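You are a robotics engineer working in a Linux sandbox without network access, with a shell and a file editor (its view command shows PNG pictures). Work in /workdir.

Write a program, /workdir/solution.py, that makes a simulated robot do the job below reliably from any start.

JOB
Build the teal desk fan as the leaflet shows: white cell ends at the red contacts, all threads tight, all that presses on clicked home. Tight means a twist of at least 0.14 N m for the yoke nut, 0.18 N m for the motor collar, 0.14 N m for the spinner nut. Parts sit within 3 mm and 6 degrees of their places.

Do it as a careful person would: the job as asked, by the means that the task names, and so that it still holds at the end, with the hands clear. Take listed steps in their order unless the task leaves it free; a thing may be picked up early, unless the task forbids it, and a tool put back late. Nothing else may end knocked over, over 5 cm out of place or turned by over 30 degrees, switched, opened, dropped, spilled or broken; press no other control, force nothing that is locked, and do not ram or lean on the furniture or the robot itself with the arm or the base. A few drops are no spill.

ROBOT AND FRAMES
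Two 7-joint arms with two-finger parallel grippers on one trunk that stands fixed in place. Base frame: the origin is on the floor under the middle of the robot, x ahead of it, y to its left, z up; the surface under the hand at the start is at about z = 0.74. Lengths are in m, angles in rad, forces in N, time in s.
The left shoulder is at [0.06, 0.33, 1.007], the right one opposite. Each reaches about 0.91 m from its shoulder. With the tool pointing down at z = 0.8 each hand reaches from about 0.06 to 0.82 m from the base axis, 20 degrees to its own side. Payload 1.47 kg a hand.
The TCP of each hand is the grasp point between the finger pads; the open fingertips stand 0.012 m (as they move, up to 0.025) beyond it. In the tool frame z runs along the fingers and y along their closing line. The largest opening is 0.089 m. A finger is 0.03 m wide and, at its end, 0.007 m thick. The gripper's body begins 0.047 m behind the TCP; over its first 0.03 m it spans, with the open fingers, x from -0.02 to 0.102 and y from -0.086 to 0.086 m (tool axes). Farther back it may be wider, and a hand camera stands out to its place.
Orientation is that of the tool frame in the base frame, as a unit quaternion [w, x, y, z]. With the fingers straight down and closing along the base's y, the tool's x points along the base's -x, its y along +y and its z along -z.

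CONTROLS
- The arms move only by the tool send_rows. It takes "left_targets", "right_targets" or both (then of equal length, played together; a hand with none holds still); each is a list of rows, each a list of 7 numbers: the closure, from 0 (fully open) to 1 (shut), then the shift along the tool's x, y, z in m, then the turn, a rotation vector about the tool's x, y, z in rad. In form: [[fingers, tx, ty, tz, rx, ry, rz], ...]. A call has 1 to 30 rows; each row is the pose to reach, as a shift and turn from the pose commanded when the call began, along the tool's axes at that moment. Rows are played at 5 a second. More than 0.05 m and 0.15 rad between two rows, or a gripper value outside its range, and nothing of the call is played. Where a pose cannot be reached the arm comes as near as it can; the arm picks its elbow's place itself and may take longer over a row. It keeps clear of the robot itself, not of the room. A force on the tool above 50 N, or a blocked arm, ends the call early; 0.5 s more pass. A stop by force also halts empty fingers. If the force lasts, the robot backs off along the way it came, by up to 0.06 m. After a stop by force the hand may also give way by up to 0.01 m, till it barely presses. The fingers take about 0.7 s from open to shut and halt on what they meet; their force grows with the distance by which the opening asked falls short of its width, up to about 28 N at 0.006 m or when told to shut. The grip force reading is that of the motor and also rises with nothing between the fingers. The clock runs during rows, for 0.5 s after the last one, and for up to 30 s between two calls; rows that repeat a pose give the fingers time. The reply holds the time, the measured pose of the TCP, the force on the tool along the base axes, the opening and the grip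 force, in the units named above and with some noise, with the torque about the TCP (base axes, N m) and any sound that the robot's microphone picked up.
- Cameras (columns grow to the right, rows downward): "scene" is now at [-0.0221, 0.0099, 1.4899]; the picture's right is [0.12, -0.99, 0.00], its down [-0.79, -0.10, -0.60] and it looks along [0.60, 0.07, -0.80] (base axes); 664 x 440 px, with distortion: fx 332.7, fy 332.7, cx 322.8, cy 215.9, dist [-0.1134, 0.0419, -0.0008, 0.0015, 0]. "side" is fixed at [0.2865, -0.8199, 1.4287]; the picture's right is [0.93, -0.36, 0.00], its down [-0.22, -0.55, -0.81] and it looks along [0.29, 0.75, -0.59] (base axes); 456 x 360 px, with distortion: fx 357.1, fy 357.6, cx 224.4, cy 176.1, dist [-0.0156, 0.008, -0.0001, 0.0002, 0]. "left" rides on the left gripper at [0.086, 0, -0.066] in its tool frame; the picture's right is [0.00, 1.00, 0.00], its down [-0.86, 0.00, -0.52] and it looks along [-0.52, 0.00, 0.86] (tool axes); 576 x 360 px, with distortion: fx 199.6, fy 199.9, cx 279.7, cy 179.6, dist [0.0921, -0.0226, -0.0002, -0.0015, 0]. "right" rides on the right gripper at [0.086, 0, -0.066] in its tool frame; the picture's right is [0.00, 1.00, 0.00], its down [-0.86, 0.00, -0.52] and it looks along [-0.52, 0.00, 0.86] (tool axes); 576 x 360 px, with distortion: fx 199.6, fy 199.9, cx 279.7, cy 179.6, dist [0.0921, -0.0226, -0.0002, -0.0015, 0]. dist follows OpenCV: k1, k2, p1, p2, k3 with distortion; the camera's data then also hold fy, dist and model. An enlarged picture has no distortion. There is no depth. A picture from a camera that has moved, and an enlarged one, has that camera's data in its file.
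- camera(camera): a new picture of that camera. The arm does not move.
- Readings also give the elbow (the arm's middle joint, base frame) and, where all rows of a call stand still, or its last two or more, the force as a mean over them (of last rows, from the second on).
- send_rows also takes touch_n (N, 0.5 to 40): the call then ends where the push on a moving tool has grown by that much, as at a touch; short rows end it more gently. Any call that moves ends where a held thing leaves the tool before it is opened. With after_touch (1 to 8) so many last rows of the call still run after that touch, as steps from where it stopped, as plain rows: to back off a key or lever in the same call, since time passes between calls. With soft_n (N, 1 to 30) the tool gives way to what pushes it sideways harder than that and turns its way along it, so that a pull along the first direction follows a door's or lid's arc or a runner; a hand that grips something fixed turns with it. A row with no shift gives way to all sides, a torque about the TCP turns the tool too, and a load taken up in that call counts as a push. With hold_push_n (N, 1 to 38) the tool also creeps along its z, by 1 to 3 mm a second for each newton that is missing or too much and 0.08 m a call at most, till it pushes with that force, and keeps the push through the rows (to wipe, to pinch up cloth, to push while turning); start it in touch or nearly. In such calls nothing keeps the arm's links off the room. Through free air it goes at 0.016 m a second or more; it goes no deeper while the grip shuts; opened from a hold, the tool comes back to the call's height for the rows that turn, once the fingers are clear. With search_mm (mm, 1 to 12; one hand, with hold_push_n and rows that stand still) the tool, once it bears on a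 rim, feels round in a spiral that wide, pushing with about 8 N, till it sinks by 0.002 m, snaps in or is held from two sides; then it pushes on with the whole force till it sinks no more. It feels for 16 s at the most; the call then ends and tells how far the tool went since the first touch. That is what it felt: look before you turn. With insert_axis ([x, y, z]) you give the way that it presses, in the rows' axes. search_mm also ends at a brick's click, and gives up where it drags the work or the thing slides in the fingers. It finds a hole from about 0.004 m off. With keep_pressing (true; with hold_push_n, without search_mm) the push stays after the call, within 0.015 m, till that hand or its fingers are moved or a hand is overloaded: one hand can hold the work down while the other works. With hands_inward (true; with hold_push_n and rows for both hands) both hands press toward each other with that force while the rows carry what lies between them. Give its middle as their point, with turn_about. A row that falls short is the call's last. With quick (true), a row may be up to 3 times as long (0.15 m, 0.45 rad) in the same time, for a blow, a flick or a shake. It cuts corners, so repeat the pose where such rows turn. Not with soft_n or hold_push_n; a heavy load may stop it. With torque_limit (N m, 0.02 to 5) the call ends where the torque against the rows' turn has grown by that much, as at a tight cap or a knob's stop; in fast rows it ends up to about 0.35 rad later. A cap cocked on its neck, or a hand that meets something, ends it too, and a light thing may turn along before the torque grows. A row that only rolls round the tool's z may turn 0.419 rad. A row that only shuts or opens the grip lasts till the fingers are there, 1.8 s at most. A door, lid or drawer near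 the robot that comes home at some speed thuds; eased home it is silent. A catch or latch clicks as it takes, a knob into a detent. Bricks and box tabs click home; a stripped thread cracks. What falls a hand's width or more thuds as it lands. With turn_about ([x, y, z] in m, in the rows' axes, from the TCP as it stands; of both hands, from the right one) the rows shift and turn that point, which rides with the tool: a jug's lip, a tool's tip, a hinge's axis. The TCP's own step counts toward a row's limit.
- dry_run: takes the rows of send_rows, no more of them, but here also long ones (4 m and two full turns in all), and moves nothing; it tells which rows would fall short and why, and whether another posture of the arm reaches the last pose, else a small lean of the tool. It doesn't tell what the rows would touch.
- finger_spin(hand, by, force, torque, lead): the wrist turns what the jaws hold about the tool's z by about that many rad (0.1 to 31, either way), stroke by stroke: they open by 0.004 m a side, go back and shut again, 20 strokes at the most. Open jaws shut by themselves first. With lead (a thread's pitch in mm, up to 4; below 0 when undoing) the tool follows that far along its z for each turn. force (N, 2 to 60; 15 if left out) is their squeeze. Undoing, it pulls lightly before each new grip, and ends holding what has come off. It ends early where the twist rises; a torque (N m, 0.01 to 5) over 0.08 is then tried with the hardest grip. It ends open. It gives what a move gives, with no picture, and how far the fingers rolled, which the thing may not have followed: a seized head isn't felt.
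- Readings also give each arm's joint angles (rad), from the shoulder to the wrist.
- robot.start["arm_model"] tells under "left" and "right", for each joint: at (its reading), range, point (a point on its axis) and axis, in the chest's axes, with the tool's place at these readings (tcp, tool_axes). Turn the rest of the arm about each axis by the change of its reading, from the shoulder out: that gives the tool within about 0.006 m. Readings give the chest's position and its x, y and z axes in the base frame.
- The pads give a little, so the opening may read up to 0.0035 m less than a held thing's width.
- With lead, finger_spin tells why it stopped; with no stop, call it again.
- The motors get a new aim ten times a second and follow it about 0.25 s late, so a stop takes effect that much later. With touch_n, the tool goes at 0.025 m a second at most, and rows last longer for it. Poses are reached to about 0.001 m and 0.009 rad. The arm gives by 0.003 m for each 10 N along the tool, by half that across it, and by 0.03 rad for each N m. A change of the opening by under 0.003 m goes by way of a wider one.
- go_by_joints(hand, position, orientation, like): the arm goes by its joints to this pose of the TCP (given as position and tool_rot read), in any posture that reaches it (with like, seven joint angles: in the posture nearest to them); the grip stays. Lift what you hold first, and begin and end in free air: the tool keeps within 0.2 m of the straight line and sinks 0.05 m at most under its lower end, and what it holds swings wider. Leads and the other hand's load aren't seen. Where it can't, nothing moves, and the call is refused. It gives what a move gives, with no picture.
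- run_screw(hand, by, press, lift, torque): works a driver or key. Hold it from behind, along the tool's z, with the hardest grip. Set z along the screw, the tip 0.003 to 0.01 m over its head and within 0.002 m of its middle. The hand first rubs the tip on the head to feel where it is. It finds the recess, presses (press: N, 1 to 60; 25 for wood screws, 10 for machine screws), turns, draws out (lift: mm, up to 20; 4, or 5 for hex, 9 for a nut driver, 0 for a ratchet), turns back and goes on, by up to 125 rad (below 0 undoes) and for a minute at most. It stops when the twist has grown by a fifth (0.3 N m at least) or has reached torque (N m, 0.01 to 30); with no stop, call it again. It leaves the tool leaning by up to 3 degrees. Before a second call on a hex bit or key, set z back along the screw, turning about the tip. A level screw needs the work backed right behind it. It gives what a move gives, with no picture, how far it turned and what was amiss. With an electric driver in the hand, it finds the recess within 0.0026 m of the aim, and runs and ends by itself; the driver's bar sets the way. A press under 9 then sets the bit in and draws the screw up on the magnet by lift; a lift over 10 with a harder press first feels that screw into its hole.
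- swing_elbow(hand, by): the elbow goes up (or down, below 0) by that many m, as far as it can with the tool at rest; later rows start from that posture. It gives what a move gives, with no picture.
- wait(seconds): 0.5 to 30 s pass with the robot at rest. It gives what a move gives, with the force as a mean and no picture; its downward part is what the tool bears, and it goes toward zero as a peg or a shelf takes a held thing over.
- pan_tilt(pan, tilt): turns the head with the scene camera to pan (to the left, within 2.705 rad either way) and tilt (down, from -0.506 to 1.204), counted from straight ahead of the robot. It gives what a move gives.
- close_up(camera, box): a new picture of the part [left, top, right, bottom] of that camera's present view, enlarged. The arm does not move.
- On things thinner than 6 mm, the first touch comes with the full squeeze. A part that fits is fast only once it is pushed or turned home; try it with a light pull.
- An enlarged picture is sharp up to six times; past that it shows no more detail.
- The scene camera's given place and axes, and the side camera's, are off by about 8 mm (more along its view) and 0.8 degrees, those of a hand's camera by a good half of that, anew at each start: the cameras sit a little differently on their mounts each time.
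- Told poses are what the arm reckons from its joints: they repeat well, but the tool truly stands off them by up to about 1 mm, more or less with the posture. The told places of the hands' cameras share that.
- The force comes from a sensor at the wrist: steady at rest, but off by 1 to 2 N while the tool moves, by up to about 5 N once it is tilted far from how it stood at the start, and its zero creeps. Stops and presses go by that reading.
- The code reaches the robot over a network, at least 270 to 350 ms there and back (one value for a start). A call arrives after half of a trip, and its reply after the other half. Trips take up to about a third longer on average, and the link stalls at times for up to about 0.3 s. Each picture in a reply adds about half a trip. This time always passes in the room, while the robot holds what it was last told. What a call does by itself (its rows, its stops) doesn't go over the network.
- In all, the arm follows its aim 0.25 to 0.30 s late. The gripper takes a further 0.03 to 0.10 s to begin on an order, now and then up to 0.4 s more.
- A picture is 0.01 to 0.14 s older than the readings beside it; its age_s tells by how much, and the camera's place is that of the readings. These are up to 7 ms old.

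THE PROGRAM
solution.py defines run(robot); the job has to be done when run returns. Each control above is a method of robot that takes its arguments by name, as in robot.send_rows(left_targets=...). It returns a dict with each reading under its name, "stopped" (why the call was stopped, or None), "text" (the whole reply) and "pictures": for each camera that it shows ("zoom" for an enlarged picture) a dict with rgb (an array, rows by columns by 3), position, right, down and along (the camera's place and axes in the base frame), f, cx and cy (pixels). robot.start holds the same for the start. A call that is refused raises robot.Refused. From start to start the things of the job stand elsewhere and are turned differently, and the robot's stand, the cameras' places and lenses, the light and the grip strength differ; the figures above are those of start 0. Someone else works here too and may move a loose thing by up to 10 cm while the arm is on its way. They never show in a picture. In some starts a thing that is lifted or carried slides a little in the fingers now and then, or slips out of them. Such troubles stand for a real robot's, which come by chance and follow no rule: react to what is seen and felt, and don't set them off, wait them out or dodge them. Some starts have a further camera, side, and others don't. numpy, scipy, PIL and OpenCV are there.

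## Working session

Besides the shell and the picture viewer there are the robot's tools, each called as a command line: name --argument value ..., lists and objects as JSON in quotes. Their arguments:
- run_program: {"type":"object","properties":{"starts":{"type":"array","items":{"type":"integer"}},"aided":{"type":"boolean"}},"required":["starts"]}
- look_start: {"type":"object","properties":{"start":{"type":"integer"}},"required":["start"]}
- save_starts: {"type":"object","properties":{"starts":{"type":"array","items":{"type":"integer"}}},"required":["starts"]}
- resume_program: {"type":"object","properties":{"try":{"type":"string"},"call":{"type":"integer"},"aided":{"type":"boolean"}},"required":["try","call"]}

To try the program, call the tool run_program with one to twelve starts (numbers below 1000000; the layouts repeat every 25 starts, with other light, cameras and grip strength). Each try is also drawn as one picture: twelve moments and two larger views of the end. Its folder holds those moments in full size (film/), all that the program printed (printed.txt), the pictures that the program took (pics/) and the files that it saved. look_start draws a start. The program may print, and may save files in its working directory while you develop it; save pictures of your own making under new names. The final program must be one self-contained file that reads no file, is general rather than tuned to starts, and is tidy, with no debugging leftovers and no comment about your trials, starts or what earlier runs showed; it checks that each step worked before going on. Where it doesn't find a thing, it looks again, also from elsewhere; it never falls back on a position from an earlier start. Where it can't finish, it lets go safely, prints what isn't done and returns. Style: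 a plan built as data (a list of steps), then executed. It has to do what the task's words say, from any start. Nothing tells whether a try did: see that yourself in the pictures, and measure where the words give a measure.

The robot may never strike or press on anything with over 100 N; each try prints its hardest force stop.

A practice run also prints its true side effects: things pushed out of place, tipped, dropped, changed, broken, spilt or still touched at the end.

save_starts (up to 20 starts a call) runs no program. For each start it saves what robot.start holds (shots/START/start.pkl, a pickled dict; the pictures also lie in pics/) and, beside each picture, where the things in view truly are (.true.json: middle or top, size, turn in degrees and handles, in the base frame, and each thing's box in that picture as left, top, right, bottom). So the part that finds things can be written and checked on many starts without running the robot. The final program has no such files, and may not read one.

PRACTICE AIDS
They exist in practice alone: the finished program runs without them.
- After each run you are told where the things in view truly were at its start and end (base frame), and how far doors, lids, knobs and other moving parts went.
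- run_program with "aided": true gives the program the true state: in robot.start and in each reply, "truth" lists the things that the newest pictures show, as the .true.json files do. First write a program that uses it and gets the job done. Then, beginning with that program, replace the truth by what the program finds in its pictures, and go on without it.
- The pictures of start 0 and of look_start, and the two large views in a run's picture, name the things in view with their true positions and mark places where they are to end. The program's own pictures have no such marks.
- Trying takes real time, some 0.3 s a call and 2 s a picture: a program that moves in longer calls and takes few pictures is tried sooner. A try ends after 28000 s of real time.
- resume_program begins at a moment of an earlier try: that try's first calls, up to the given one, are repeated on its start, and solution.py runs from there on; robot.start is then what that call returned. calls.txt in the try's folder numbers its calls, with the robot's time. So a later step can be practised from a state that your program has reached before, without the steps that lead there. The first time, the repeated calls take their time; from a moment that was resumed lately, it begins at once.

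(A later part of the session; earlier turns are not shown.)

```bash
cd /workdir; cat src/geom.py src/shape.py src/parts.py
```

```text
"""Builds the teal desk fan of the leaflet with a two-armed robot."""
import copy
import functools
import itertools
import math
from dataclasses import dataclass, field

import cv2
import numpy as np
from scipy.optimize import least_squares
from scipy.spatial import cKDTree
from scipy.spatial.transform import Rotation

MM = 0.001
TABLE_Z = 0.74
UP = np.array([0.0, 0.0, 1.0])


# --------------------------------------------------------------------------
# Poses (4 x 4 matrices)
# --------------------------------------------------------------------------

def pose(position=(0, 0, 0), rotvec=(0, 0, 0)):
    T = np.eye(4)
    T[:3, :3] = cv2.Rodrigues(np.array(rotvec, float))[0]
    T[:3, 3] = position
    return T


def flat(x=0.0, y=0.0, z=0.0, yaw=0.0):
    c, s = math.cos(yaw), math.sin(yaw)
    return np.array([[c, -s, 0, x], [s, c, 0, y], [0, 0, 1, z], [0, 0, 0, 1.0]])


def flat_mm(x=0.0, y=0.0, z=0.0, degrees=0.0):
    return flat(x * MM, y * MM, z * MM, math.radians(degrees))


def inv(T):
    out = np.eye(4)
    out[:3, :3] = T[:3, :3].T
    out[:3, 3] = -T[:3, :3].T @ T[:3, 3]
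    return out


def apply(T, points):
    return np.asarray(points) @ T[:3, :3].T + T[:3, 3]


def rotvec(T):
    return Rotation.from_matrix(T[:3, :3]).as_rotvec()


def twist(T):
    return np.r_[T[:3, 3], rotvec(T)]


def nudge(six):
    return pose(six[:3], six[3:])


def yaw_of(T):
    return math.atan2(T[1, 0], T[0, 0])


def tilt_of(T):
    return math.acos(min(1.0, max(-1.0, T[2, 2])))


def wrap(angle, period=2 * math.pi):
    return (angle + period / 2) % period - period / 2


def norm(v):
    return float(np.linalg.norm(v))


def shifted(T, shift):
    out = T.copy()
    out[:3, 3] += shift
    return out


def raised(T, height):
    return shifted(T, UP * height)


def ramp(x, zero, one):
    return np.clip((x - zero) / (one - zero), 0, 1)


def grid(centre, radius, step):
    """Places on a level square grid within a circle."""
    count = int(radius / step)
    xy = np.mgrid[-count:count + 1, -count:count + 1].reshape(2, -1).T * step
    xy = xy[np.linalg.norm(xy, axis=1) <= radius + 1e-9]
    return np.c_[xy, np.zeros(len(xy))] + centre


# --------------------------------------------------------------------------
# Shapes: outlines (mm) drawn up between two heights
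# --------------------------------------------------------------------------

def oblong(width, depth, x=0.0, y=0.0, corner=0.0):
    signs = ((1, 1), (-1, 1), (-1, -1), (1, -1))
    if not corner:
        return np.array(signs) * [width / 2, depth / 2] + [x, y]
    arcs = []
    for k, sign in enumerate(signs):
        angles = np.radians(90 * k + np.linspace(0, 90, 5))
        middle = np.array(sign) * [width / 2 - corner, depth / 2 - corner] + [x, y]
        arcs.append(middle + corner * np.c_[np.cos(angles), np.sin(angles)])
    return np.vstack(arcs)


def disc(diameter, x=0.0, y=0.0, flats=None):
    """A circle, or with flats one that is cut to that width along x."""
    if flats is None:
        angles = np.linspace(0, 2 * math.pi, 48 if diameter > 35 else 24, endpoint=False)
    else:
        start = math.acos(flats / diameter)
        half = np.linspace(start, math.pi - start, 10)
        angles = np.r_[half, half + math.pi]
    return diameter / 2 * np.c_[np.cos(angles), np.sin(angles)] + [x, y]


class Solid:
    """An outline, perhaps with holes, between two heights.

    top, side and foot say how far these edges can be trusted in a picture.
    Flanks that mirror their surroundings have no colour of their own.
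    """

    def __init__(self, outline, low, high, colour=None, holes=(), top=1.0, side=1.0, foot=0.3,
                 mirror=False, frame=np.eye(4)):
        self.loops = [outline * MM] + [hole[::-1] * MM for hole in holes]
        self.low, self.high = low * MM, high * MM
        self.colour, self.mirror = colour, mirror
        self.trust = (top, side, foot)
        self.frame = frame
        self.starts = np.vstack(self.loops)
        self.spans = np.vstack([np.roll(loop, -1, 0) - loop for loop in self.loops])
        self.lengths = np.linalg.norm(self.spans, axis=1)
        self.outward = self.spans[:, ::-1] * [1, -1] / self.lengths[:, None]
        counts = np.cumsum([0] + [len(loop) for loop in self.loops])
        self.before = np.concatenate([np.roll(np.arange(a, b), 1) for a, b in zip(counts, counts[1:])])
        self.corners = apply(frame, [(*xy, z) for xy in self.loops[0] for z in (self.low, self.high)])
        self.centred = np.ptp(np.linalg.norm(self.corners[:, :2], axis=1)) < 1e-6 and len(outline) > 20

    def around(self, spacing):
        """Evenly spaced places on the outline, and the stretch that each lies on."""
        ends = np.cumsum(self.lengths)
        count = max(4, int(ends[-1] / spacing))
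        along = (np.arange(count) + 0.5) * ends[-1] / count
        k = np.searchsorted(ends, along)
        return self.starts[k] + self.spans[k] * (1 - (ends[k] - along) / self.lengths[k])[:, None], k

    def heights(self, spacing):
        count = max(1, int((self.high - self.low) / spacing))
        return self.low + (np.arange(count) + 0.5) * (self.high - self.low) / count

    def inside(self, spacing):
        """Evenly spaced places within the outline."""
        low, high = self.starts.min(0), self.starts.max(0)
        counts = np.maximum(2, (high - low) // spacing).astype(int)
        xy = low + (np.mgrid[:counts[0], :counts[1]].reshape(2, -1).T + 0.5) * (high - low) / counts
        above = np.c_[xy, np.full(len(xy), self.high + MM)]
        return xy[self.hides(apply(self.frame, above), apply(self.frame, [1e-3, 2e-3, -1e3]))]

    def skin(self, spacing):
        """Points on the faces, with their normals and whether they lie on a flank."""
        (xy, k), inner = self.around(spacing), self.inside(spacing)
        rows = [np.c_[xy, np.full(len(k), z), self.outward[k], np.tile([0, 1], (len(k), 1))]
                for z in self.heights(spacing)]
        rows += [np.c_[inner, np.tile([z, 0, 0, way, 0], (len(inner), 1))]
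                 for z, way in ((self.low, -1), (self.high, 1))]
        rows = np.vstack(rows)
        return apply(self.frame, rows[:, :3]), rows[:, 3:6] @ self.frame[:3, :3].T, rows[:, 6] > 0

    def cloud(self, spacing):
        """Points that stand for the solid when clearances are worked out."""
        xy = np.vstack([self.around(spacing)[0], self.starts[self.lengths > spacing]])
        rims = [np.c_[xy, np.full(len(xy), z)] for z in (self.low, self.high)]
        return np.vstack([apply(self.frame, np.vstack(rims)), self.skin(2 * spacing)[0]])

    def edges(self, eye, spacing):
        """Points, directions, outward directions and trust of the edges that face the eye."""
        eye = apply(inv(self.frame), eye)
        facing = np.sum((eye[:2] - self.starts) * self.outward, 1) > 0
        xy, k = self.around(spacing)
        ways = np.c_[self.spans[k] / self.lengths[k, None], np.zeros(len(k))]
        rows = []
        for z, sign, trust in ((self.high, 1, self.trust[0]), (self.low, -1, self.trust[2])):
            seen = facing[k] | ((eye[2] - z) * sign > 0)
            rows.append(np.c_[xy, np.full(len(k), z), ways, self.outward[k], np.tile([sign, trust], (len(k), 1))][seen])
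        sharp = np.sum(self.outward * self.outward[self.before], 1) < 0.8
        for j in np.flatnonzero((facing != facing[self.before]) | (sharp & facing)):
            out = self.outward[j] + self.outward[self.before[j]]
            rows.append(np.array([[*self.starts[j], z, 0, 0, 1, *out, 0, self.trust[1]] for z in self.heights(spacing)]))
        rows = np.vstack(rows)
        rows = rows[rows[:, 9] > 0]
        turn = self.frame[:3, :3].T
        return apply(self.frame, rows[:, :3]), rows[:, 3:6] @ turn, rows[:, 6:9] @ turn, rows[:, 9]

    def hides(self, points, eye):
        """Whether this solid stands between each point and the eye."""
        back = inv(self.frame)
        points, eye = apply(back, points), apply(back, eye)
        rays = eye - points
        gap = self.starts[None] - points[:, None, :2]
        with np.errstate(divide="ignore", invalid="ignore"):
            cross = rays[:, :1] * self.spans[:, 1] - rays[:, 1:2] * self.spans[:, 0]
            t = (gap[..., 0] * self.spans[:, 1] - gap[..., 1] * self.spans[:, 0]) / cross
            s = (gap[..., 0] * rays[:, 1:2] - gap[..., 1] * rays[:, :1]) / cross
            meets = (s >= 0) & (s < 1)
            z = points[:, 2:] + t * rays[:, 2:]
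            hidden = np.any(meets & (t > 0) & (t < 1) & (z > self.low) & (z < self.high), 1)
            for level in (self.low, self.high):
                at = (level - points[:, 2]) / rays[:, 2]
                hidden |= (at > 0) & (at < 1) & (np.sum(meets & (t > at[:, None]), 1) % 2 == 1)
        return hidden


class Sheet(Solid):
    """A thin, nearly flat face with the given corners."""

    def __init__(self, corners, colour, trust):
        middle = corners.mean(0)
        frame = pose(middle * MM)
        frame[:3, :3] = Rotation.align_vectors([np.cross(corners, np.roll(corners, -1, 0)).sum(0)], [UP])[0].as_matrix()
        level = apply(inv(frame), corners * MM)
        super().__init__(level[:, :2] / MM, -0.1, 0, colour, top=trust, side=0, foot=0, frame=frame)
        self.rim = np.vstack([corners, corners[:1]]) * MM

    def edges(self, eye, spacing):
        xy, k = self.around(spacing)
        ways = np.diff(self.rim, axis=0)[k]
        points = self.rim[k] + ways * (np.linalg.norm(xy - self.starts[k], axis=1) / self.lengths[k])[:, None]
        out = np.c_[self.outward[k], np.zeros(len(k))] @ self.frame[:3, :3].T
        return points, ways / np.linalg.norm(ways, axis=1, keepdims=True), 10 * out, np.full(len(k), self.trust[0])


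def hidden_by(solids, points, eye):
    hidden = np.zeros(len(points), bool)
    for solid in solids:
        if not hidden.all():
            hidden[~hidden] = solid.hides(points[~hidden], eye)
    return hidden


def seen_edges(solids, eye, spacing):
    edges = [np.concatenate(x) for x in zip(*(solid.edges(eye, spacing) for solid in solids))]
    seen = ~hidden_by(solids, edges[0] + 0.15 * MM * edges[2], eye)
    return [x[seen] for x in edges]


class Shape:
    """A thing made of solids. It looks the same again after a turn by period (0: after any)."""

    def __init__(self, period, *solids):
        self.period = math.radians(period)
        self.solids = solids
        self.corners = np.vstack([solid.corners for solid in solids])
        self.middle = (self.corners.min(0) + self.corners.max(0)) / 2
        self.radius = float(np.linalg.norm(self.corners - self.middle, axis=1).max())

    def cloud(self):
        return np.vstack([solid.cloud(max(3 * MM, self.radius / 25)) for solid in self.solids])

    def key(self):
        """The same shape with only those edges trusted that tell how it is turned."""
        solids = [copy.copy(solid) for solid in self.solids]
        for solid in solids:
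            if solid.centred:
                solid.trust, solid.colour = (0, 0, 0), None
        return Shape(math.degrees(self.period), *solids)


# --------------------------------------------------------------------------
# The things on the bench (mm; the origin is the middle of the underside)
# --------------------------------------------------------------------------

BOTH = (-1, 1)
CELL_ROWS = (-4, 30)
ALONG_X = pose((0, 0, 9.2 * MM), (0, math.pi / 2, 0))
FAINT = dict(top=0.3, side=0.0, foot=0.0)
BLANK = dict(top=0.0, side=0.0, foot=0.0)

BASE = Shape(
    360,
    Solid(oblong(138, 128), 0, 4, "teal", top=0.5, side=0.5, foot=0.5),
    Solid(oblong(132, 122, corner=5), 4, 12.6, "teal", [oblong(127.7, 117.7, corner=3)], side=0, foot=0),
    *(Solid(oblong(52, 8, 0, y), 4, 7.6, "dark") for y in CELL_ROWS),
    *(Solid(oblong(3.4, 16, 34.95 * k, y), 4, 20.75, "red" if k > 0 else "dark") for y in CELL_ROWS for k in BOTH),
    *(Solid(oblong(5.8, 2.8, 22 * i, y + 11.1 * k), 4, 17.2, "dark") for y in CELL_ROWS for i in BOTH for k in BOTH),
    *(Solid(oblong(17, 69.7, 52 * k, 14), 4, 10.5, "teal", [oblong(13, 65, 52 * k, 14)], **FAINT) for k in BOTH),
    *(Solid(oblong(3.6, 28, 40 * k, -42), 4, 11.8, "teal", **FAINT) for k in BOTH))

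WEIGHT = Shape(180, Solid(oblong(12, 64), 0, 20, "light", mirror=True, side=0.4, foot=0.2))

CELL = Shape(
    360,
    Solid(disc(18.4), -31.7, 24.7, "purple", top=0.5, foot=1.0, frame=ALONG_X),
    Solid(disc(18.4), 24.7, 31.2, "light", foot=0.5, frame=ALONG_X),
    Solid(disc(8), 31.2, 33, frame=ALONG_X, **BLANK))

BOARD = Shape(
    180,
    Solid(oblong(76, 24), 0, 1.6, "lime", side=0, foot=0.1),
    Solid(oblong(13.5, 21.2), 1.6, 11.5, "dark", foot=0.5),
    *(Solid(oblong(12, 12, 22 * k), 1.6, 9.6, "light", mirror=True, side=0.2, foot=0.1) for k in BOTH),
    *(Solid(disc(5.7, 22 * k), 9.6, 36, "light", mirror=True, side=0.4) for k in BOTH))

SHELL = Shape(
    360,
    Solid(oblong(136, 126, corner=4.5), 0, 26.1, "teal", side=0.5),
    Solid(oblong(128, 118), 26.1, 27.25, **BLANK),
    *(Solid(disc(8.75, 22 * k, -42), 27.25, 27.3, "dark", top=3.0, side=0, foot=0) for k in BOTH),
    Solid(oblong(18, 18, 0, 14), 27.3, 31.5, "teal", top=0.7, side=0.5, foot=0.5),
    Solid(disc(8, 0, 14), 32.7, 48.3, "grey", top=0.3, side=1.5),
    Solid(disc(6, 0, 14), 48.3, 49.7, top=0.7, side=0, foot=0))

KNOB = Shape(0, Solid(disc(20), 0, 13.2, "light", side=0.4))

YOKE = Shape(
    180,
    Solid(oblong(144, 26), 0, 5.6, "light", [oblong(18.8, 18.8)], side=0.3),
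    *(Solid(oblong(8, 26, 76 * k), 0, 94.3, "light", top=0.2) for k in BOTH),
    *(Solid(oblong(8, 7.67, 76 * k, 9.165 * i), 94.3, 109, "light", top=0.3, foot=0) for k in BOTH for i in BOTH),
    *(Solid(oblong(8, 5.7, 76 * k, 10.15 * i), 109, 111, "light", side=0, foot=0) for k in BOTH for i in BOTH))

NUT = Shape(0, Solid(disc(30), 0, 16, "dark", [disc(8.65)], side=0.4))

DRUM = Shape(
    180,
    Solid(disc(130.4), 0, 51.8, "teal", [disc(125.1)], side=0.5),
    Solid(disc(38), 0, 19.9, "teal", [disc(32.1)], side=0.3, foot=0),
    *(Solid(oblong(3, 16, 12.8 * k), 3, 19.9, "teal", top=0.7, side=0, foot=0) for k in BOTH),
    *(Solid(oblong(6.5, 18.2, 68.25 * k), 25, 39, "teal", top=1.5, side=0.5) for k in BOTH),
    *(Solid(oblong(8.6, 9.9, 75.8 * k), 29.2, 38.7, "teal", top=3.0, side=1.5, foot=1.0) for k in BOTH))

CLIP = Shape(180, Solid(oblong(12.6, 30.7), 0, 13.3, "dark", side=0.6))

MOTOR = Shape(
    180,
    Solid(disc(27.6, flats=21.6), 0, 21.8, "light", mirror=True, side=0.3, foot=0.2),
    Solid(disc(11.9), 21.8, 27, "orange", side=0.7, foot=0.7),
    Solid(disc(6), 27, 54.3, "grey", top=0.4, side=0.6, mirror=True))

COLLAR = Shape(0, Solid(disc(46.3), 12, 15, "light", [disc(14.8)], side=0, foot=0),
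               Solid(disc(46.3), 0, 12, "light", top=0, side=0.3))

BLADE = np.array([(10.6, -7.8, 0.2), (23.4, -14.1, 0.2), (37.7, -18.5, 0.2), (54.1, -17.6, 0.2),
                  (54.3, 17.6, 11.3), (41.2, 7.8, 11.3), (27.7, 3.5, 11.0), (13.0, 1.7, 11.1)])
IMPELLER = Shape(
    72,
    Solid(disc(26), 0, 19, "grey", [disc(6.6)], side=0.3, foot=0),
    *(Sheet(apply(flat_mm(degrees=72 * k), BLADE), "grey", 0.4) for k in range(5)))

SPINNER = Shape(0, Solid(disc(22.4), 0, 10, "orange", top=0.4, side=0.4),
                Solid(disc(20.1), 10, 12.3, "orange", top=0.7, side=0, foot=0))

GRILLE = Shape(
    0,
    Solid(disc(136.7), 0, 21.9, "light", [disc(125.2)], side=0.5),
    Solid(disc(86.5), 19, 21.9, "light", [disc(82.1)], **FAINT),
    Solid(disc(42.2), 19, 31.8, "light", [disc(30.6)], side=0.2, foot=0))

CAP = Shape(0, Solid(disc(37.5), 5.6, 12.8, "light", mirror=True, side=0.3, foot=0.2),
            Solid(disc(29), 0, 5.6, **BLANK))

RACK = Shape(
    180,
    Solid(oblong(71.5, 63.3), 0, 6.2, "dark", side=0.5, foot=0.5),
    *(Solid(oblong(6, 3, 26 * k, y), 6.2, 15, "dark", **FAINT) for k in BOTH for y in (-28, -6, 6, 28)))

LEAFLET = Shape(360, Solid(oblong(305, 510, 152.5), -3, 0, "light", side=0, foot=0,
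                           frame=pose(rotvec=(0, -math.radians(55), 0))))

BENCH = Shape(180, Solid(oblong(845, 1222), -1, 0, "mat", side=0, foot=0))
```

```bash
cd /workdir; cat src/picture.py src/detect.py
```

```text
# --------------------------------------------------------------------------
# Pictures, and fitting shapes to their edges
# --------------------------------------------------------------------------

class Picture:
    """An enlarged picture (which has no distortion) with its camera."""

    def __init__(self, data, correction=np.eye(4), cast=0.0):
        self.rgb = np.asarray(data["rgb"], np.float32)
        self.smooth = cv2.GaussianBlur(self.rgb, (0, 0), 1.0)
        axes = np.array([data["right"], data["down"], data["along"]], float).T
        self.told = pose(data["position"], Rotation.from_matrix(axes).as_rotvec())
        self.camera = self.told @ correction
        self.cast = cast
        self.f, self.centre = float(data["f"]), np.array([data["cx"], data["cy"]], float)
        self.size = np.array(self.rgb.shape[1::-1])
        self.screens = []
        self.taken = np.zeros(self.rgb.shape[:2], np.uint8)
        self.clues = {}

    def pixels(self, points):
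        """Pixels of points given in the camera's frame."""
        return self.f * points[..., :2] / np.maximum(points[..., 2:], 1e-3) + self.centre

    def project(self, points):
        return self.pixels(apply(inv(self.camera), points))

    def shows(self, pixels, margin=0.0):
        return np.all((pixels >= margin) & (pixels <= self.size - 1 - margin), -1)

    def grain(self, point):
        """The size of a pixel at that point."""
        return float(apply(inv(self.camera), point)[2]) / self.f

    def screen(self, shape, T):
        """Notes a known thing, which hides what lies behind it and is nothing else."""
        self.screens.append((shape.solids, inv(T)))
        for solid in shape.solids:
            corners = apply(inv(self.camera) @ T, solid.corners)
            if corners[:, 2].min() > 5 * MM:
                cv2.fillConvexPoly(self.taken, cv2.convexHull(np.rint(self.pixels(corners)).astype(np.int32)), 1)

    def screened(self, points):
        hidden = np.zeros(len(points), bool)
        for solids, back in self.screens:
            doubt = ~hidden & (sample(self.taken, self.project(points)[None])[0] > 0 if len(points) else False)
            hidden[doubt] = hidden_by(solids, apply(back, points[doubt]), apply(back, self.camera[:3, 3]))
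        return hidden


def sample(image, pixels):
    places = pixels.astype(np.float32)
    return cv2.remap(image, places[..., 0], places[..., 1], cv2.INTER_LINEAR, borderMode=cv2.BORDER_REPLICATE)


def mosaic(tiles):
    """Joins enlarged pictures of one camera into one."""
    f = min(tile["f"] for tile in tiles)
    boxes = [(np.array([[0, 0], tile["rgb"].shape[1::-1]]) - [tile["cx"], tile["cy"]]) * f / tile["f"] for tile in tiles]
    low = np.min([box[0] for box in boxes], 0)
    size = tuple(int(x) for x in np.max([box[1] for box in boxes], 0) - low)
    total = np.zeros((size[1], size[0], 4), np.float32)
    for tile, box in zip(tiles, boxes):
        rows, columns = (np.minimum(np.arange(n), np.arange(n)[::-1]) for n in tile["rgb"].shape[:2])
        share = np.outer(np.minimum(rows, 20) + 0.01, np.minimum(columns, 20) + 0.01)[..., None]
        layer = np.concatenate([tile["rgb"] * share, share], 2).astype(np.float32)
        total += cv2.warpAffine(layer, np.c_[np.eye(2) * f / tile["f"], box[0] - low], size)
    return dict(tiles[0], rgb=total[..., :3] / np.maximum(total[..., 3:], 1e-9), f=f, cx=-low[0], cy=-low[1])


class EdgeView:
    """The edges of a shape that one picture should show, and where it does show them."""

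    STEP = 0.5
    NOISE = 2.0

    def __init__(self, shape, picture, to_camera):
        self.picture = picture
        self.grain = max(float(apply(to_camera, shape.middle)[2]), 0.03) / picture.f
        points, ways, out, trust = seen_edges(shape.solids, inv(to_camera)[:3, 3], max(4 * self.grain, 0.5 * MM))
        seen = picture.shows(picture.pixels(apply(to_camera, points)), 4)
        seen[seen] = ~picture.screened(apply(picture.camera @ to_camera, points[seen] + 0.3 * MM * out[seen]))
        self.points, self.ways, self.trust = points[seen], ways[seen], trust[seen]
        self.share = float(self.trust.sum() / max(trust.sum(), 1e-6))

    def match(self, to_camera, reach):
        """Looks across each edge, up to reach pixels, for the step in colour that belongs to it."""
        at = self.picture.pixels(apply(to_camera, self.points))
        way = self.picture.pixels(apply(to_camera, self.points + 1e-4 * self.ways)) - at
        way /= np.linalg.norm(way, axis=1, keepdims=True) + 1e-12
        self.normals = way[:, ::-1] * [1, -1]
        if not len(at):
            self.found, self.weight = at, self.trust
            return
        count = int(reach / self.STEP) + 3
        offsets = np.arange(-count, count + 1) * self.STEP
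        across = at[:, None] + offsets[:, None] * self.normals[:, None]
        profile = sum(sample(self.picture.smooth, across + k * way[:, None]) for k in (-3, -1.5, 0, 1.5, 3)) / 5
        slope = np.linalg.norm(profile[:, 2:] - profile[:, :-2], axis=2) / (2 * self.STEP)
        left, middle, right = slope[:, :-2], slope[:, 1:-1], slope[:, 2:]
        offsets = offsets[2:-2]
        worth = np.where((middle >= left) & (middle > right) & (middle > self.NOISE), np.sqrt(middle), 0)
        best = np.argmax(worth * np.exp(-1.5 * (offsets / reach) ** 2), 1)
        a, b, c, worth = (x[np.arange(len(at)), best] for x in (left, middle, right, worth))
        offset = offsets[best] + self.STEP * np.clip(0.5 * (a - c) / np.minimum(a - 2 * b + c, -1e-6), -1, 1)
        self.found = at + offset[:, None] * self.normals
        self.weight = self.trust * ramp(worth ** 2, self.NOISE, 4 * self.NOISE)

    def misses(self, to_camera):
        return np.sum((self.picture.pixels(apply(to_camera, self.points)) - self.found) * self.normals, 1)

    def support(self, to_camera):
        """How much of the edges the picture shows where they should be."""
        near = np.exp(-0.5 * (self.misses(to_camera) / max(1.0, 0.25 * MM / self.grain)) ** 2)
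        return float(np.sum(np.minimum(2 * self.weight, self.trust) * near))


@dataclass
class Fit:
    values: np.ndarray
    doubt: np.ndarray
    agreement: float
    share: float
    views: list
    pose: np.ndarray = None
    score: float = 0.0


def adjust(shape, pictures, placing, spread, reach):
    """Finds the values for which placing(values), the shape's pose in each camera, fits the pictures."""
    free = np.flatnonzero(spread)
    values, stiffness = np.zeros(len(spread)), 1 / np.array(spread, float)[free] ** 2
    for k, fraction in enumerate((1, 0.8, 0.6, 0.45, 0.3, 0.2, 0, 0)):
        places = placing(values)
        if k in (0, 4):
            views = [EdgeView(shape, picture, place) for picture, place in zip(pictures, places)]
        moved = [placing(values + 1e-6 * np.eye(len(spread))[j]) for j in free]
        normal, pull = np.diag(stiffness), values[free] * stiffness
        for i, view in enumerate(views):
            span = max(2.0, max(fraction * reach, 0.35 * MM) / view.grain)
            view.match(places[i], span)
            miss = view.misses(places[i])
            slopes = np.array([view.misses(other[i]) - miss for other in moved]).T / 1e-6
            weight = 0.3 * view.weight / (miss ** 2 + (span / 3) ** 2)
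            normal, pull = normal + slopes.T @ (slopes * weight[:, None]), pull + slopes.T @ (weight * miss)
        values[free] -= np.linalg.solve(normal, pull)
    doubt = np.zeros(len(spread))
    doubt[free] = np.sqrt(np.diag(np.linalg.inv(normal)))
    support = sum(view.support(place) for view, place in zip(views, placing(values)))
    agreement = support / max(sum(view.trust.sum() for view in views), 1e-6)
    return Fit(values, doubt, float(agreement), max(view.share for view in views), views)


def fit(shape, pictures, T, spread, reach, frame=None):
    """Fits a pose, which may shift and turn by about spread along the axes of frame."""
    frame = pose(apply(T, shape.middle)) if frame is None else frame
    rest, cameras = inv(frame) @ T, [inv(picture.camera) @ frame for picture in pictures]
    result = adjust(shape, pictures, lambda x: [camera @ nudge(x) @ rest for camera in cameras], spread, reach)
    result.pose = frame @ nudge(result.values) @ rest
    return result


def on_level(shape, shift=20 * MM, turn=0.3):
    """The spread of a thing that stands on a level surface."""
    return (shift, shift, 0, 0, 0, turn if shape.period else 0)


# --------------------------------------------------------------------------
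# Searching pictures for shapes by their colours and edges
# --------------------------------------------------------------------------

COLOURS = ("mat", "teal", "lime", "light", "grey", "dark", "purple", "orange", "red")
SLANTS = 8
UNKNOWN = 0.3


def chroma(rgb):
    logs = np.log(rgb + 8.0)
    return logs[..., 1] - logs[..., 0], logs[..., 2] - logs[..., 1]


def colour_cast(rgb):
    """How much too blue a camera shows the green mat."""
    green, blue = chroma(cv2.GaussianBlur(np.asarray(rgb, np.float32), (0, 0), 1.5))
    mat = (green > 0.4) & (blue < 0.05)
    return float(np.median((blue + 0.1 * green)[mat])) + 0.085 if mat.sum() > 500 else 0.0


def colour_maps(rgb, cast):
    green, blue = chroma(rgb)
    blue = blue - cast
    value = rgb[..., 1]
    usual = float(np.median(value[green > 0.2])) if np.mean(green > 0.2) > 0.02 else 90.0
    nearby = cv2.resize(cv2.medianBlur(value[::6, ::6].astype(np.uint8), 11), value.shape[::-1])
    neutral = ramp(np.abs(green), 0.3, 0.14) * ramp(np.abs(blue), 0.35, 0.2)
    bluish = blue + 0.1 * green
    maps = dict(
        mat=np.maximum(ramp(green, 0.0, 0.15) * ramp(bluish, 0.04, -0.02), UNKNOWN),
        teal=ramp(green, 0.08, 0.25) * ramp(bluish, -0.06, -0.01),
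        lime=ramp(green, 0.0, 0.1) * ramp(blue + 0.25 * green, 0.03, -0.06),
        light=neutral * ramp(value / usual, 0.7, 1.25),
        grey=neutral,
        dark=neutral * ramp(value / np.maximum(usual, nearby), 2.0, 1.1),
        purple=ramp(blue - green, 0.15, 0.45) * ramp(blue, 0.05, 0.2),
        orange=ramp(blue, -0.2, -0.4) * ramp(green, 0.15, 0.0),
        red=ramp(green, -0.05, -0.3) * ramp(np.abs(blue), 0.35, 0.2))
    return [maps[name] for name in COLOURS]


def edge_maps(rgb):
    root = cv2.GaussianBlur(np.sqrt(np.maximum(rgb, 0)), (0, 0), 0.7)
    across, down = (cv2.Sobel(root, cv2.CV_32F, *axis, scale=1 / 8) for axis in ((1, 0), (0, 1)))
    xx, xy, yy = (np.sum(a * b, 2) for a, b in ((across, across), (across, down), (down, down)))
    angles = np.arange(SLANTS) * math.pi / SLANTS
    slopes = [np.sqrt(np.maximum(s * s * xx - 2 * s * c * xy + c * c * yy, 0))
              for s, c in zip(np.sin(angles).tolist(), np.cos(angles).tolist())]
    maps = []
    for k in range(SLANTS):
        strength = np.maximum(slopes[k] - slopes[k - SLANTS // 2], 0) ** 2
        maps.append(cv2.blur(cv2.dilate(strength / (strength + 0.04), np.ones((2, 2))), (2, 2), anchor=(0, 0)))
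    return maps


def shrinkage(tolerance, grain):
    return 2 ** (max(0, round(2 * math.log2(tolerance / grain))) / 2)


def clues(picture, shrink):
    """Maps of how much each pixel looks like each colour and each slant of edge, at a coarser size."""
    if shrink not in picture.clues:
        small = cv2.resize(picture.rgb, None, fx=1 / shrink, fy=1 / shrink, interpolation=cv2.INTER_AREA)
        maps = colour_maps(cv2.GaussianBlur(small, (0, 0), 0.6), picture.cast) + edge_maps(small)
        picture.clues[shrink] = np.pad(np.array(maps, np.float32), ((0, 0), (1, 1), (1, 1)), constant_values=UNKNOWN), 0
    maps, known = picture.clues[shrink]
    if known != len(picture.screens):
        taken = np.pad(cv2.resize(picture.taken, (maps.shape[2] - 2, maps.shape[1] - 2), interpolation=cv2.INTER_AREA), 1)
        maps[:, taken > 0] = UNKNOWN
        picture.clues[shrink] = maps, len(picture.screens)
    return maps


@functools.lru_cache(maxsize=4000)
def probes(shape, eye, tolerance):
    """Points on and round a shape as seen from an eye, what each should look like, and its weight."""
    eye, rng = shape.middle + np.array(eye), np.random.default_rng(0)
    spacing = max(1.5 * tolerance, shape.radius / 14)
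    points, ways, out, trust = seen_edges(shape.solids, eye, spacing)
    rows = [np.c_[points, ways, np.full(len(trust), -1), np.outer(trust / trust.sum(), [1, 0, 0])]]
    patches = {}
    for solid in (solid for solid in shape.solids if solid.colour):
        skin, normals, flank = solid.skin(spacing)
        area = np.sum(normals * (eye - skin), 1) * ~(flank & solid.mirror) * np.where(flank, 0.6, 1.0)
        patches.setdefault(solid.colour, []).append(np.c_[skin + 0.1 * MM * normals, area][area > 0])
    sight = (points - eye) / np.linalg.norm(points - eye, axis=1, keepdims=True)
    aside = np.cross(ways, sight)
    aside *= (np.sign(np.sum(aside * out, 1)) / (np.linalg.norm(aside, axis=1) + 1e-9))[:, None]
    patches["mat"] = [np.c_[points + (2 * tolerance + MM) * aside + 2 * shape.radius * sight, trust]]
    for colour, patch in patches.items():
        patch = np.vstack(patch)
        patch = patch[rng.permutation(len(patch))[:160]]
        patch = patch[~hidden_by(shape.solids, patch[:, :3], eye)][:60]
        if colour == "mat":
            patch[:, :3] += 2 * shape.radius * (eye - patch[:, :3]) / np.linalg.norm(eye - patch[:, :3], axis=1, keepdims=True)
        weight = patch[:, 3] / max(patch[:, 3].sum(), 1e-9) * len(patch) ** 0.5
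        rows.append(np.c_[patch[:, :3], np.tile([0, 0, 0, COLOURS.index(colour)], (len(patch), 1)),
                          np.outer(weight, [0, 0, 1] if colour == "mat" else [0, 1, 0])])
    rows = np.vstack(rows)
    return rows[:, :3], rows[:, 3:6], rows[:, 6].astype(int), rows[:, 7:] / np.maximum(rows[:, 7:].sum(0), 1e-9)


def likeness(shape, picture, T, shifts, tolerance):
    """For the shape at T and each shift: how well its edges, its colours and the mat round it show."""
    middle, back = apply(T, shape.middle), inv(picture.camera)
    eye = apply(inv(T), picture.camera[:3, 3]) - shape.middle
    distance = 1.3 ** round(math.log(norm(eye), 1.3))
    eye = np.round(eye / norm(eye) * 8) / 8 * distance
    points, ways, layers, weights = probes(shape, tuple(eye), tolerance)
    shrink = shrinkage(tolerance, picture.grain(middle))
    maps = clues(picture, shrink)
    points = apply(back @ T, points)
    way = picture.pixels(points + 1e-4 * ways @ (back @ T)[:3, :3].T) - picture.pixels(points)
    slant = np.rint(np.arctan2(way[:, 1], way[:, 0]) / math.pi * SLANTS).astype(int) % SLANTS
    layers = np.where(layers < 0, len(COLOURS) + slant, layers)
    shifts = (shifts @ back[:3, :3].T).astype(np.float32)
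    x, y, z = (points[:, k].astype(np.float32) + shifts[:, k, None] for k in range(3))
    scale = np.float32(picture.f / shrink) / z
    centre = ((picture.centre + 0.5) / shrink + 1).tolist()
    columns = np.clip(x * scale + centre[0], 0, maps.shape[2] - 1).astype(np.int32)
    rows = np.clip(y * scale + centre[1], 0, maps.shape[1] - 1).astype(np.int32)
    return maps.ravel()[(layers * maps.shape[1] + rows) * maps.shape[2] + columns] @ weights


def merit(marks):
    edges, colours, mat = np.moveaxis(marks, -1, 0)
    return (edges + 0.02) ** 0.5 * (colours + 0.02) ** 0.5 * (0.5 + 0.5 * mat)


def coarseness(shape):
    return float(np.clip(shape.radius / 20, 1.25 * MM, 8 * MM))


def search(shape, picture, places, rest=np.eye(4), yaws=None, keep=3, tolerance=None):
    """The likeliest poses of a shape at the given places, best first. rest is how it lies at yaw 0."""
    tolerance = tolerance or coarseness(shape)
    if yaws is None:
        period = shape.period if tilt_of(rest) < 0.1 else 2 * math.pi
        yaws = np.linspace(0, period, max(1, round(period * shape.radius / tolerance / 2.5)), endpoint=False)
    found = []
    tiles = np.round((places[:, :2] - places[:, :2].mean(0)) / 0.16)
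    for tile in np.unique(tiles, axis=0):
        batch = places[np.all(tiles == tile, 1)]
        centre = batch.mean(0)
        for yaw in yaws:
            T = flat(*centre, yaw) @ rest
            merits = merit(likeness(shape, picture, T, batch - centre, tolerance))
            for _ in range(keep):
                k = np.argmax(merits)
                found.append((merits[k], shifted(T, batch[k] - centre)))
                merits[np.linalg.norm(batch - batch[k], axis=1) < 4 * tolerance] = 0
    best = []
    for _, T in sorted(found, key=lambda item: -item[0]):
        near = [other for other in best if norm(apply(T, shape.middle) - apply(other, shape.middle)) < 6 * tolerance]
        apart = [abs(wrap(norm(rotvec(inv(other) @ T)), shape.period or 1e-6)) * shape.radius for other in near]
        if min(apart, default=1.0) > 6 * tolerance and (len(near) < 2 or len(places) == 1):
            best.append(T)
        if len(best) == keep:
            break
    return best


def polish(shape, pictures, T, spread=None):
    """Fits a pose that a search has given, and scores it."""
    picture, tolerance = pictures[0], coarseness(shape)
    if picture.grain(T[:3, 3]) < tolerance / 2:
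        tolerance = max(tolerance / 2.5, 0.7 * MM)
        turns = np.linspace(-3, 3, 7) * 1.5 * tolerance / shape.radius if shape.period else [0.0]
        T = search(shape, picture, grid(T[:3, 3], 4 * tolerance, tolerance), pose(rotvec=rotvec(T)), turns, 1, tolerance)[0]
    result = fit(shape, pictures, T, spread or on_level(shape), 2.5 * tolerance)
    if shape is DRUM and tilt_of(T) < 0.1:
        poses = search(shape.key, picture, result.pose[None, :3, 3], keep=5, tolerance=tolerance)
        turned = [fit(shape.key, pictures, T, on_level(shape, 0.5 * MM), 2 * tolerance) for T in poses]
        T = max(turned, key=lambda other: other.agreement).pose
        result = fit(shape, pictures, T, spread or on_level(shape), tolerance)
    result.score = score(shape, picture, result)
    return result


def score(shape, picture, result):
    tolerance = max(coarseness(shape) / 2.5, 0.7 * MM, picture.grain(result.pose[:3, 3]))
    marks = likeness(shape, picture, result.pose, np.zeros((1, 3)), tolerance)[0]
    result.marks = marks
    return float(merit(np.r_[(marks[0] + result.agreement * result.share ** 0.5) / 2, marks[1:]]))


def promising(shape, picture, places, rest=np.eye(4)):
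    """Those places at which the picture shows some edges and enough of the shape's main colour."""
    grain = picture.grain(places.mean(0))
    shrink = shrinkage(coarseness(shape), grain)
    maps = clues(picture, shrink)
    width = 1 + 2 * int(0.8 * shape.radius / grain / shrink)
    pixels = picture.project(places + apply(rest, shape.middle))
    worth = picture.shows(pixels)
    colour = maps[COLOURS.index(max(shape.solids[:2], key=lambda solid: solid.colour == "dark").colour)]
    for layer, least in ((colour, 0.04), (maps[len(COLOURS):].max(0) ** 3, 0.04)):
        amount = cv2.blur(np.where(layer > UNKNOWN + 0.01, layer, 0), (width, width))
        columns, rows = np.clip((pixels + 0.5) / shrink + 1, 0, np.array(amount.shape[::-1]) - 1).astype(int).T
        worth &= amount[rows, columns] > least
    return places[worth]


def sightings(shape, picture, places, rest=np.eye(4), keep=4):
    """Scored fits of a shape at the most likely of the given places, best first."""
    places = promising(shape, picture, places, rest)
    poses = search(shape, picture, places, rest, keep=keep) if len(places) else []
    return sorted((polish(shape, [picture], T) for T in poses), key=lambda result: -result.score)
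```

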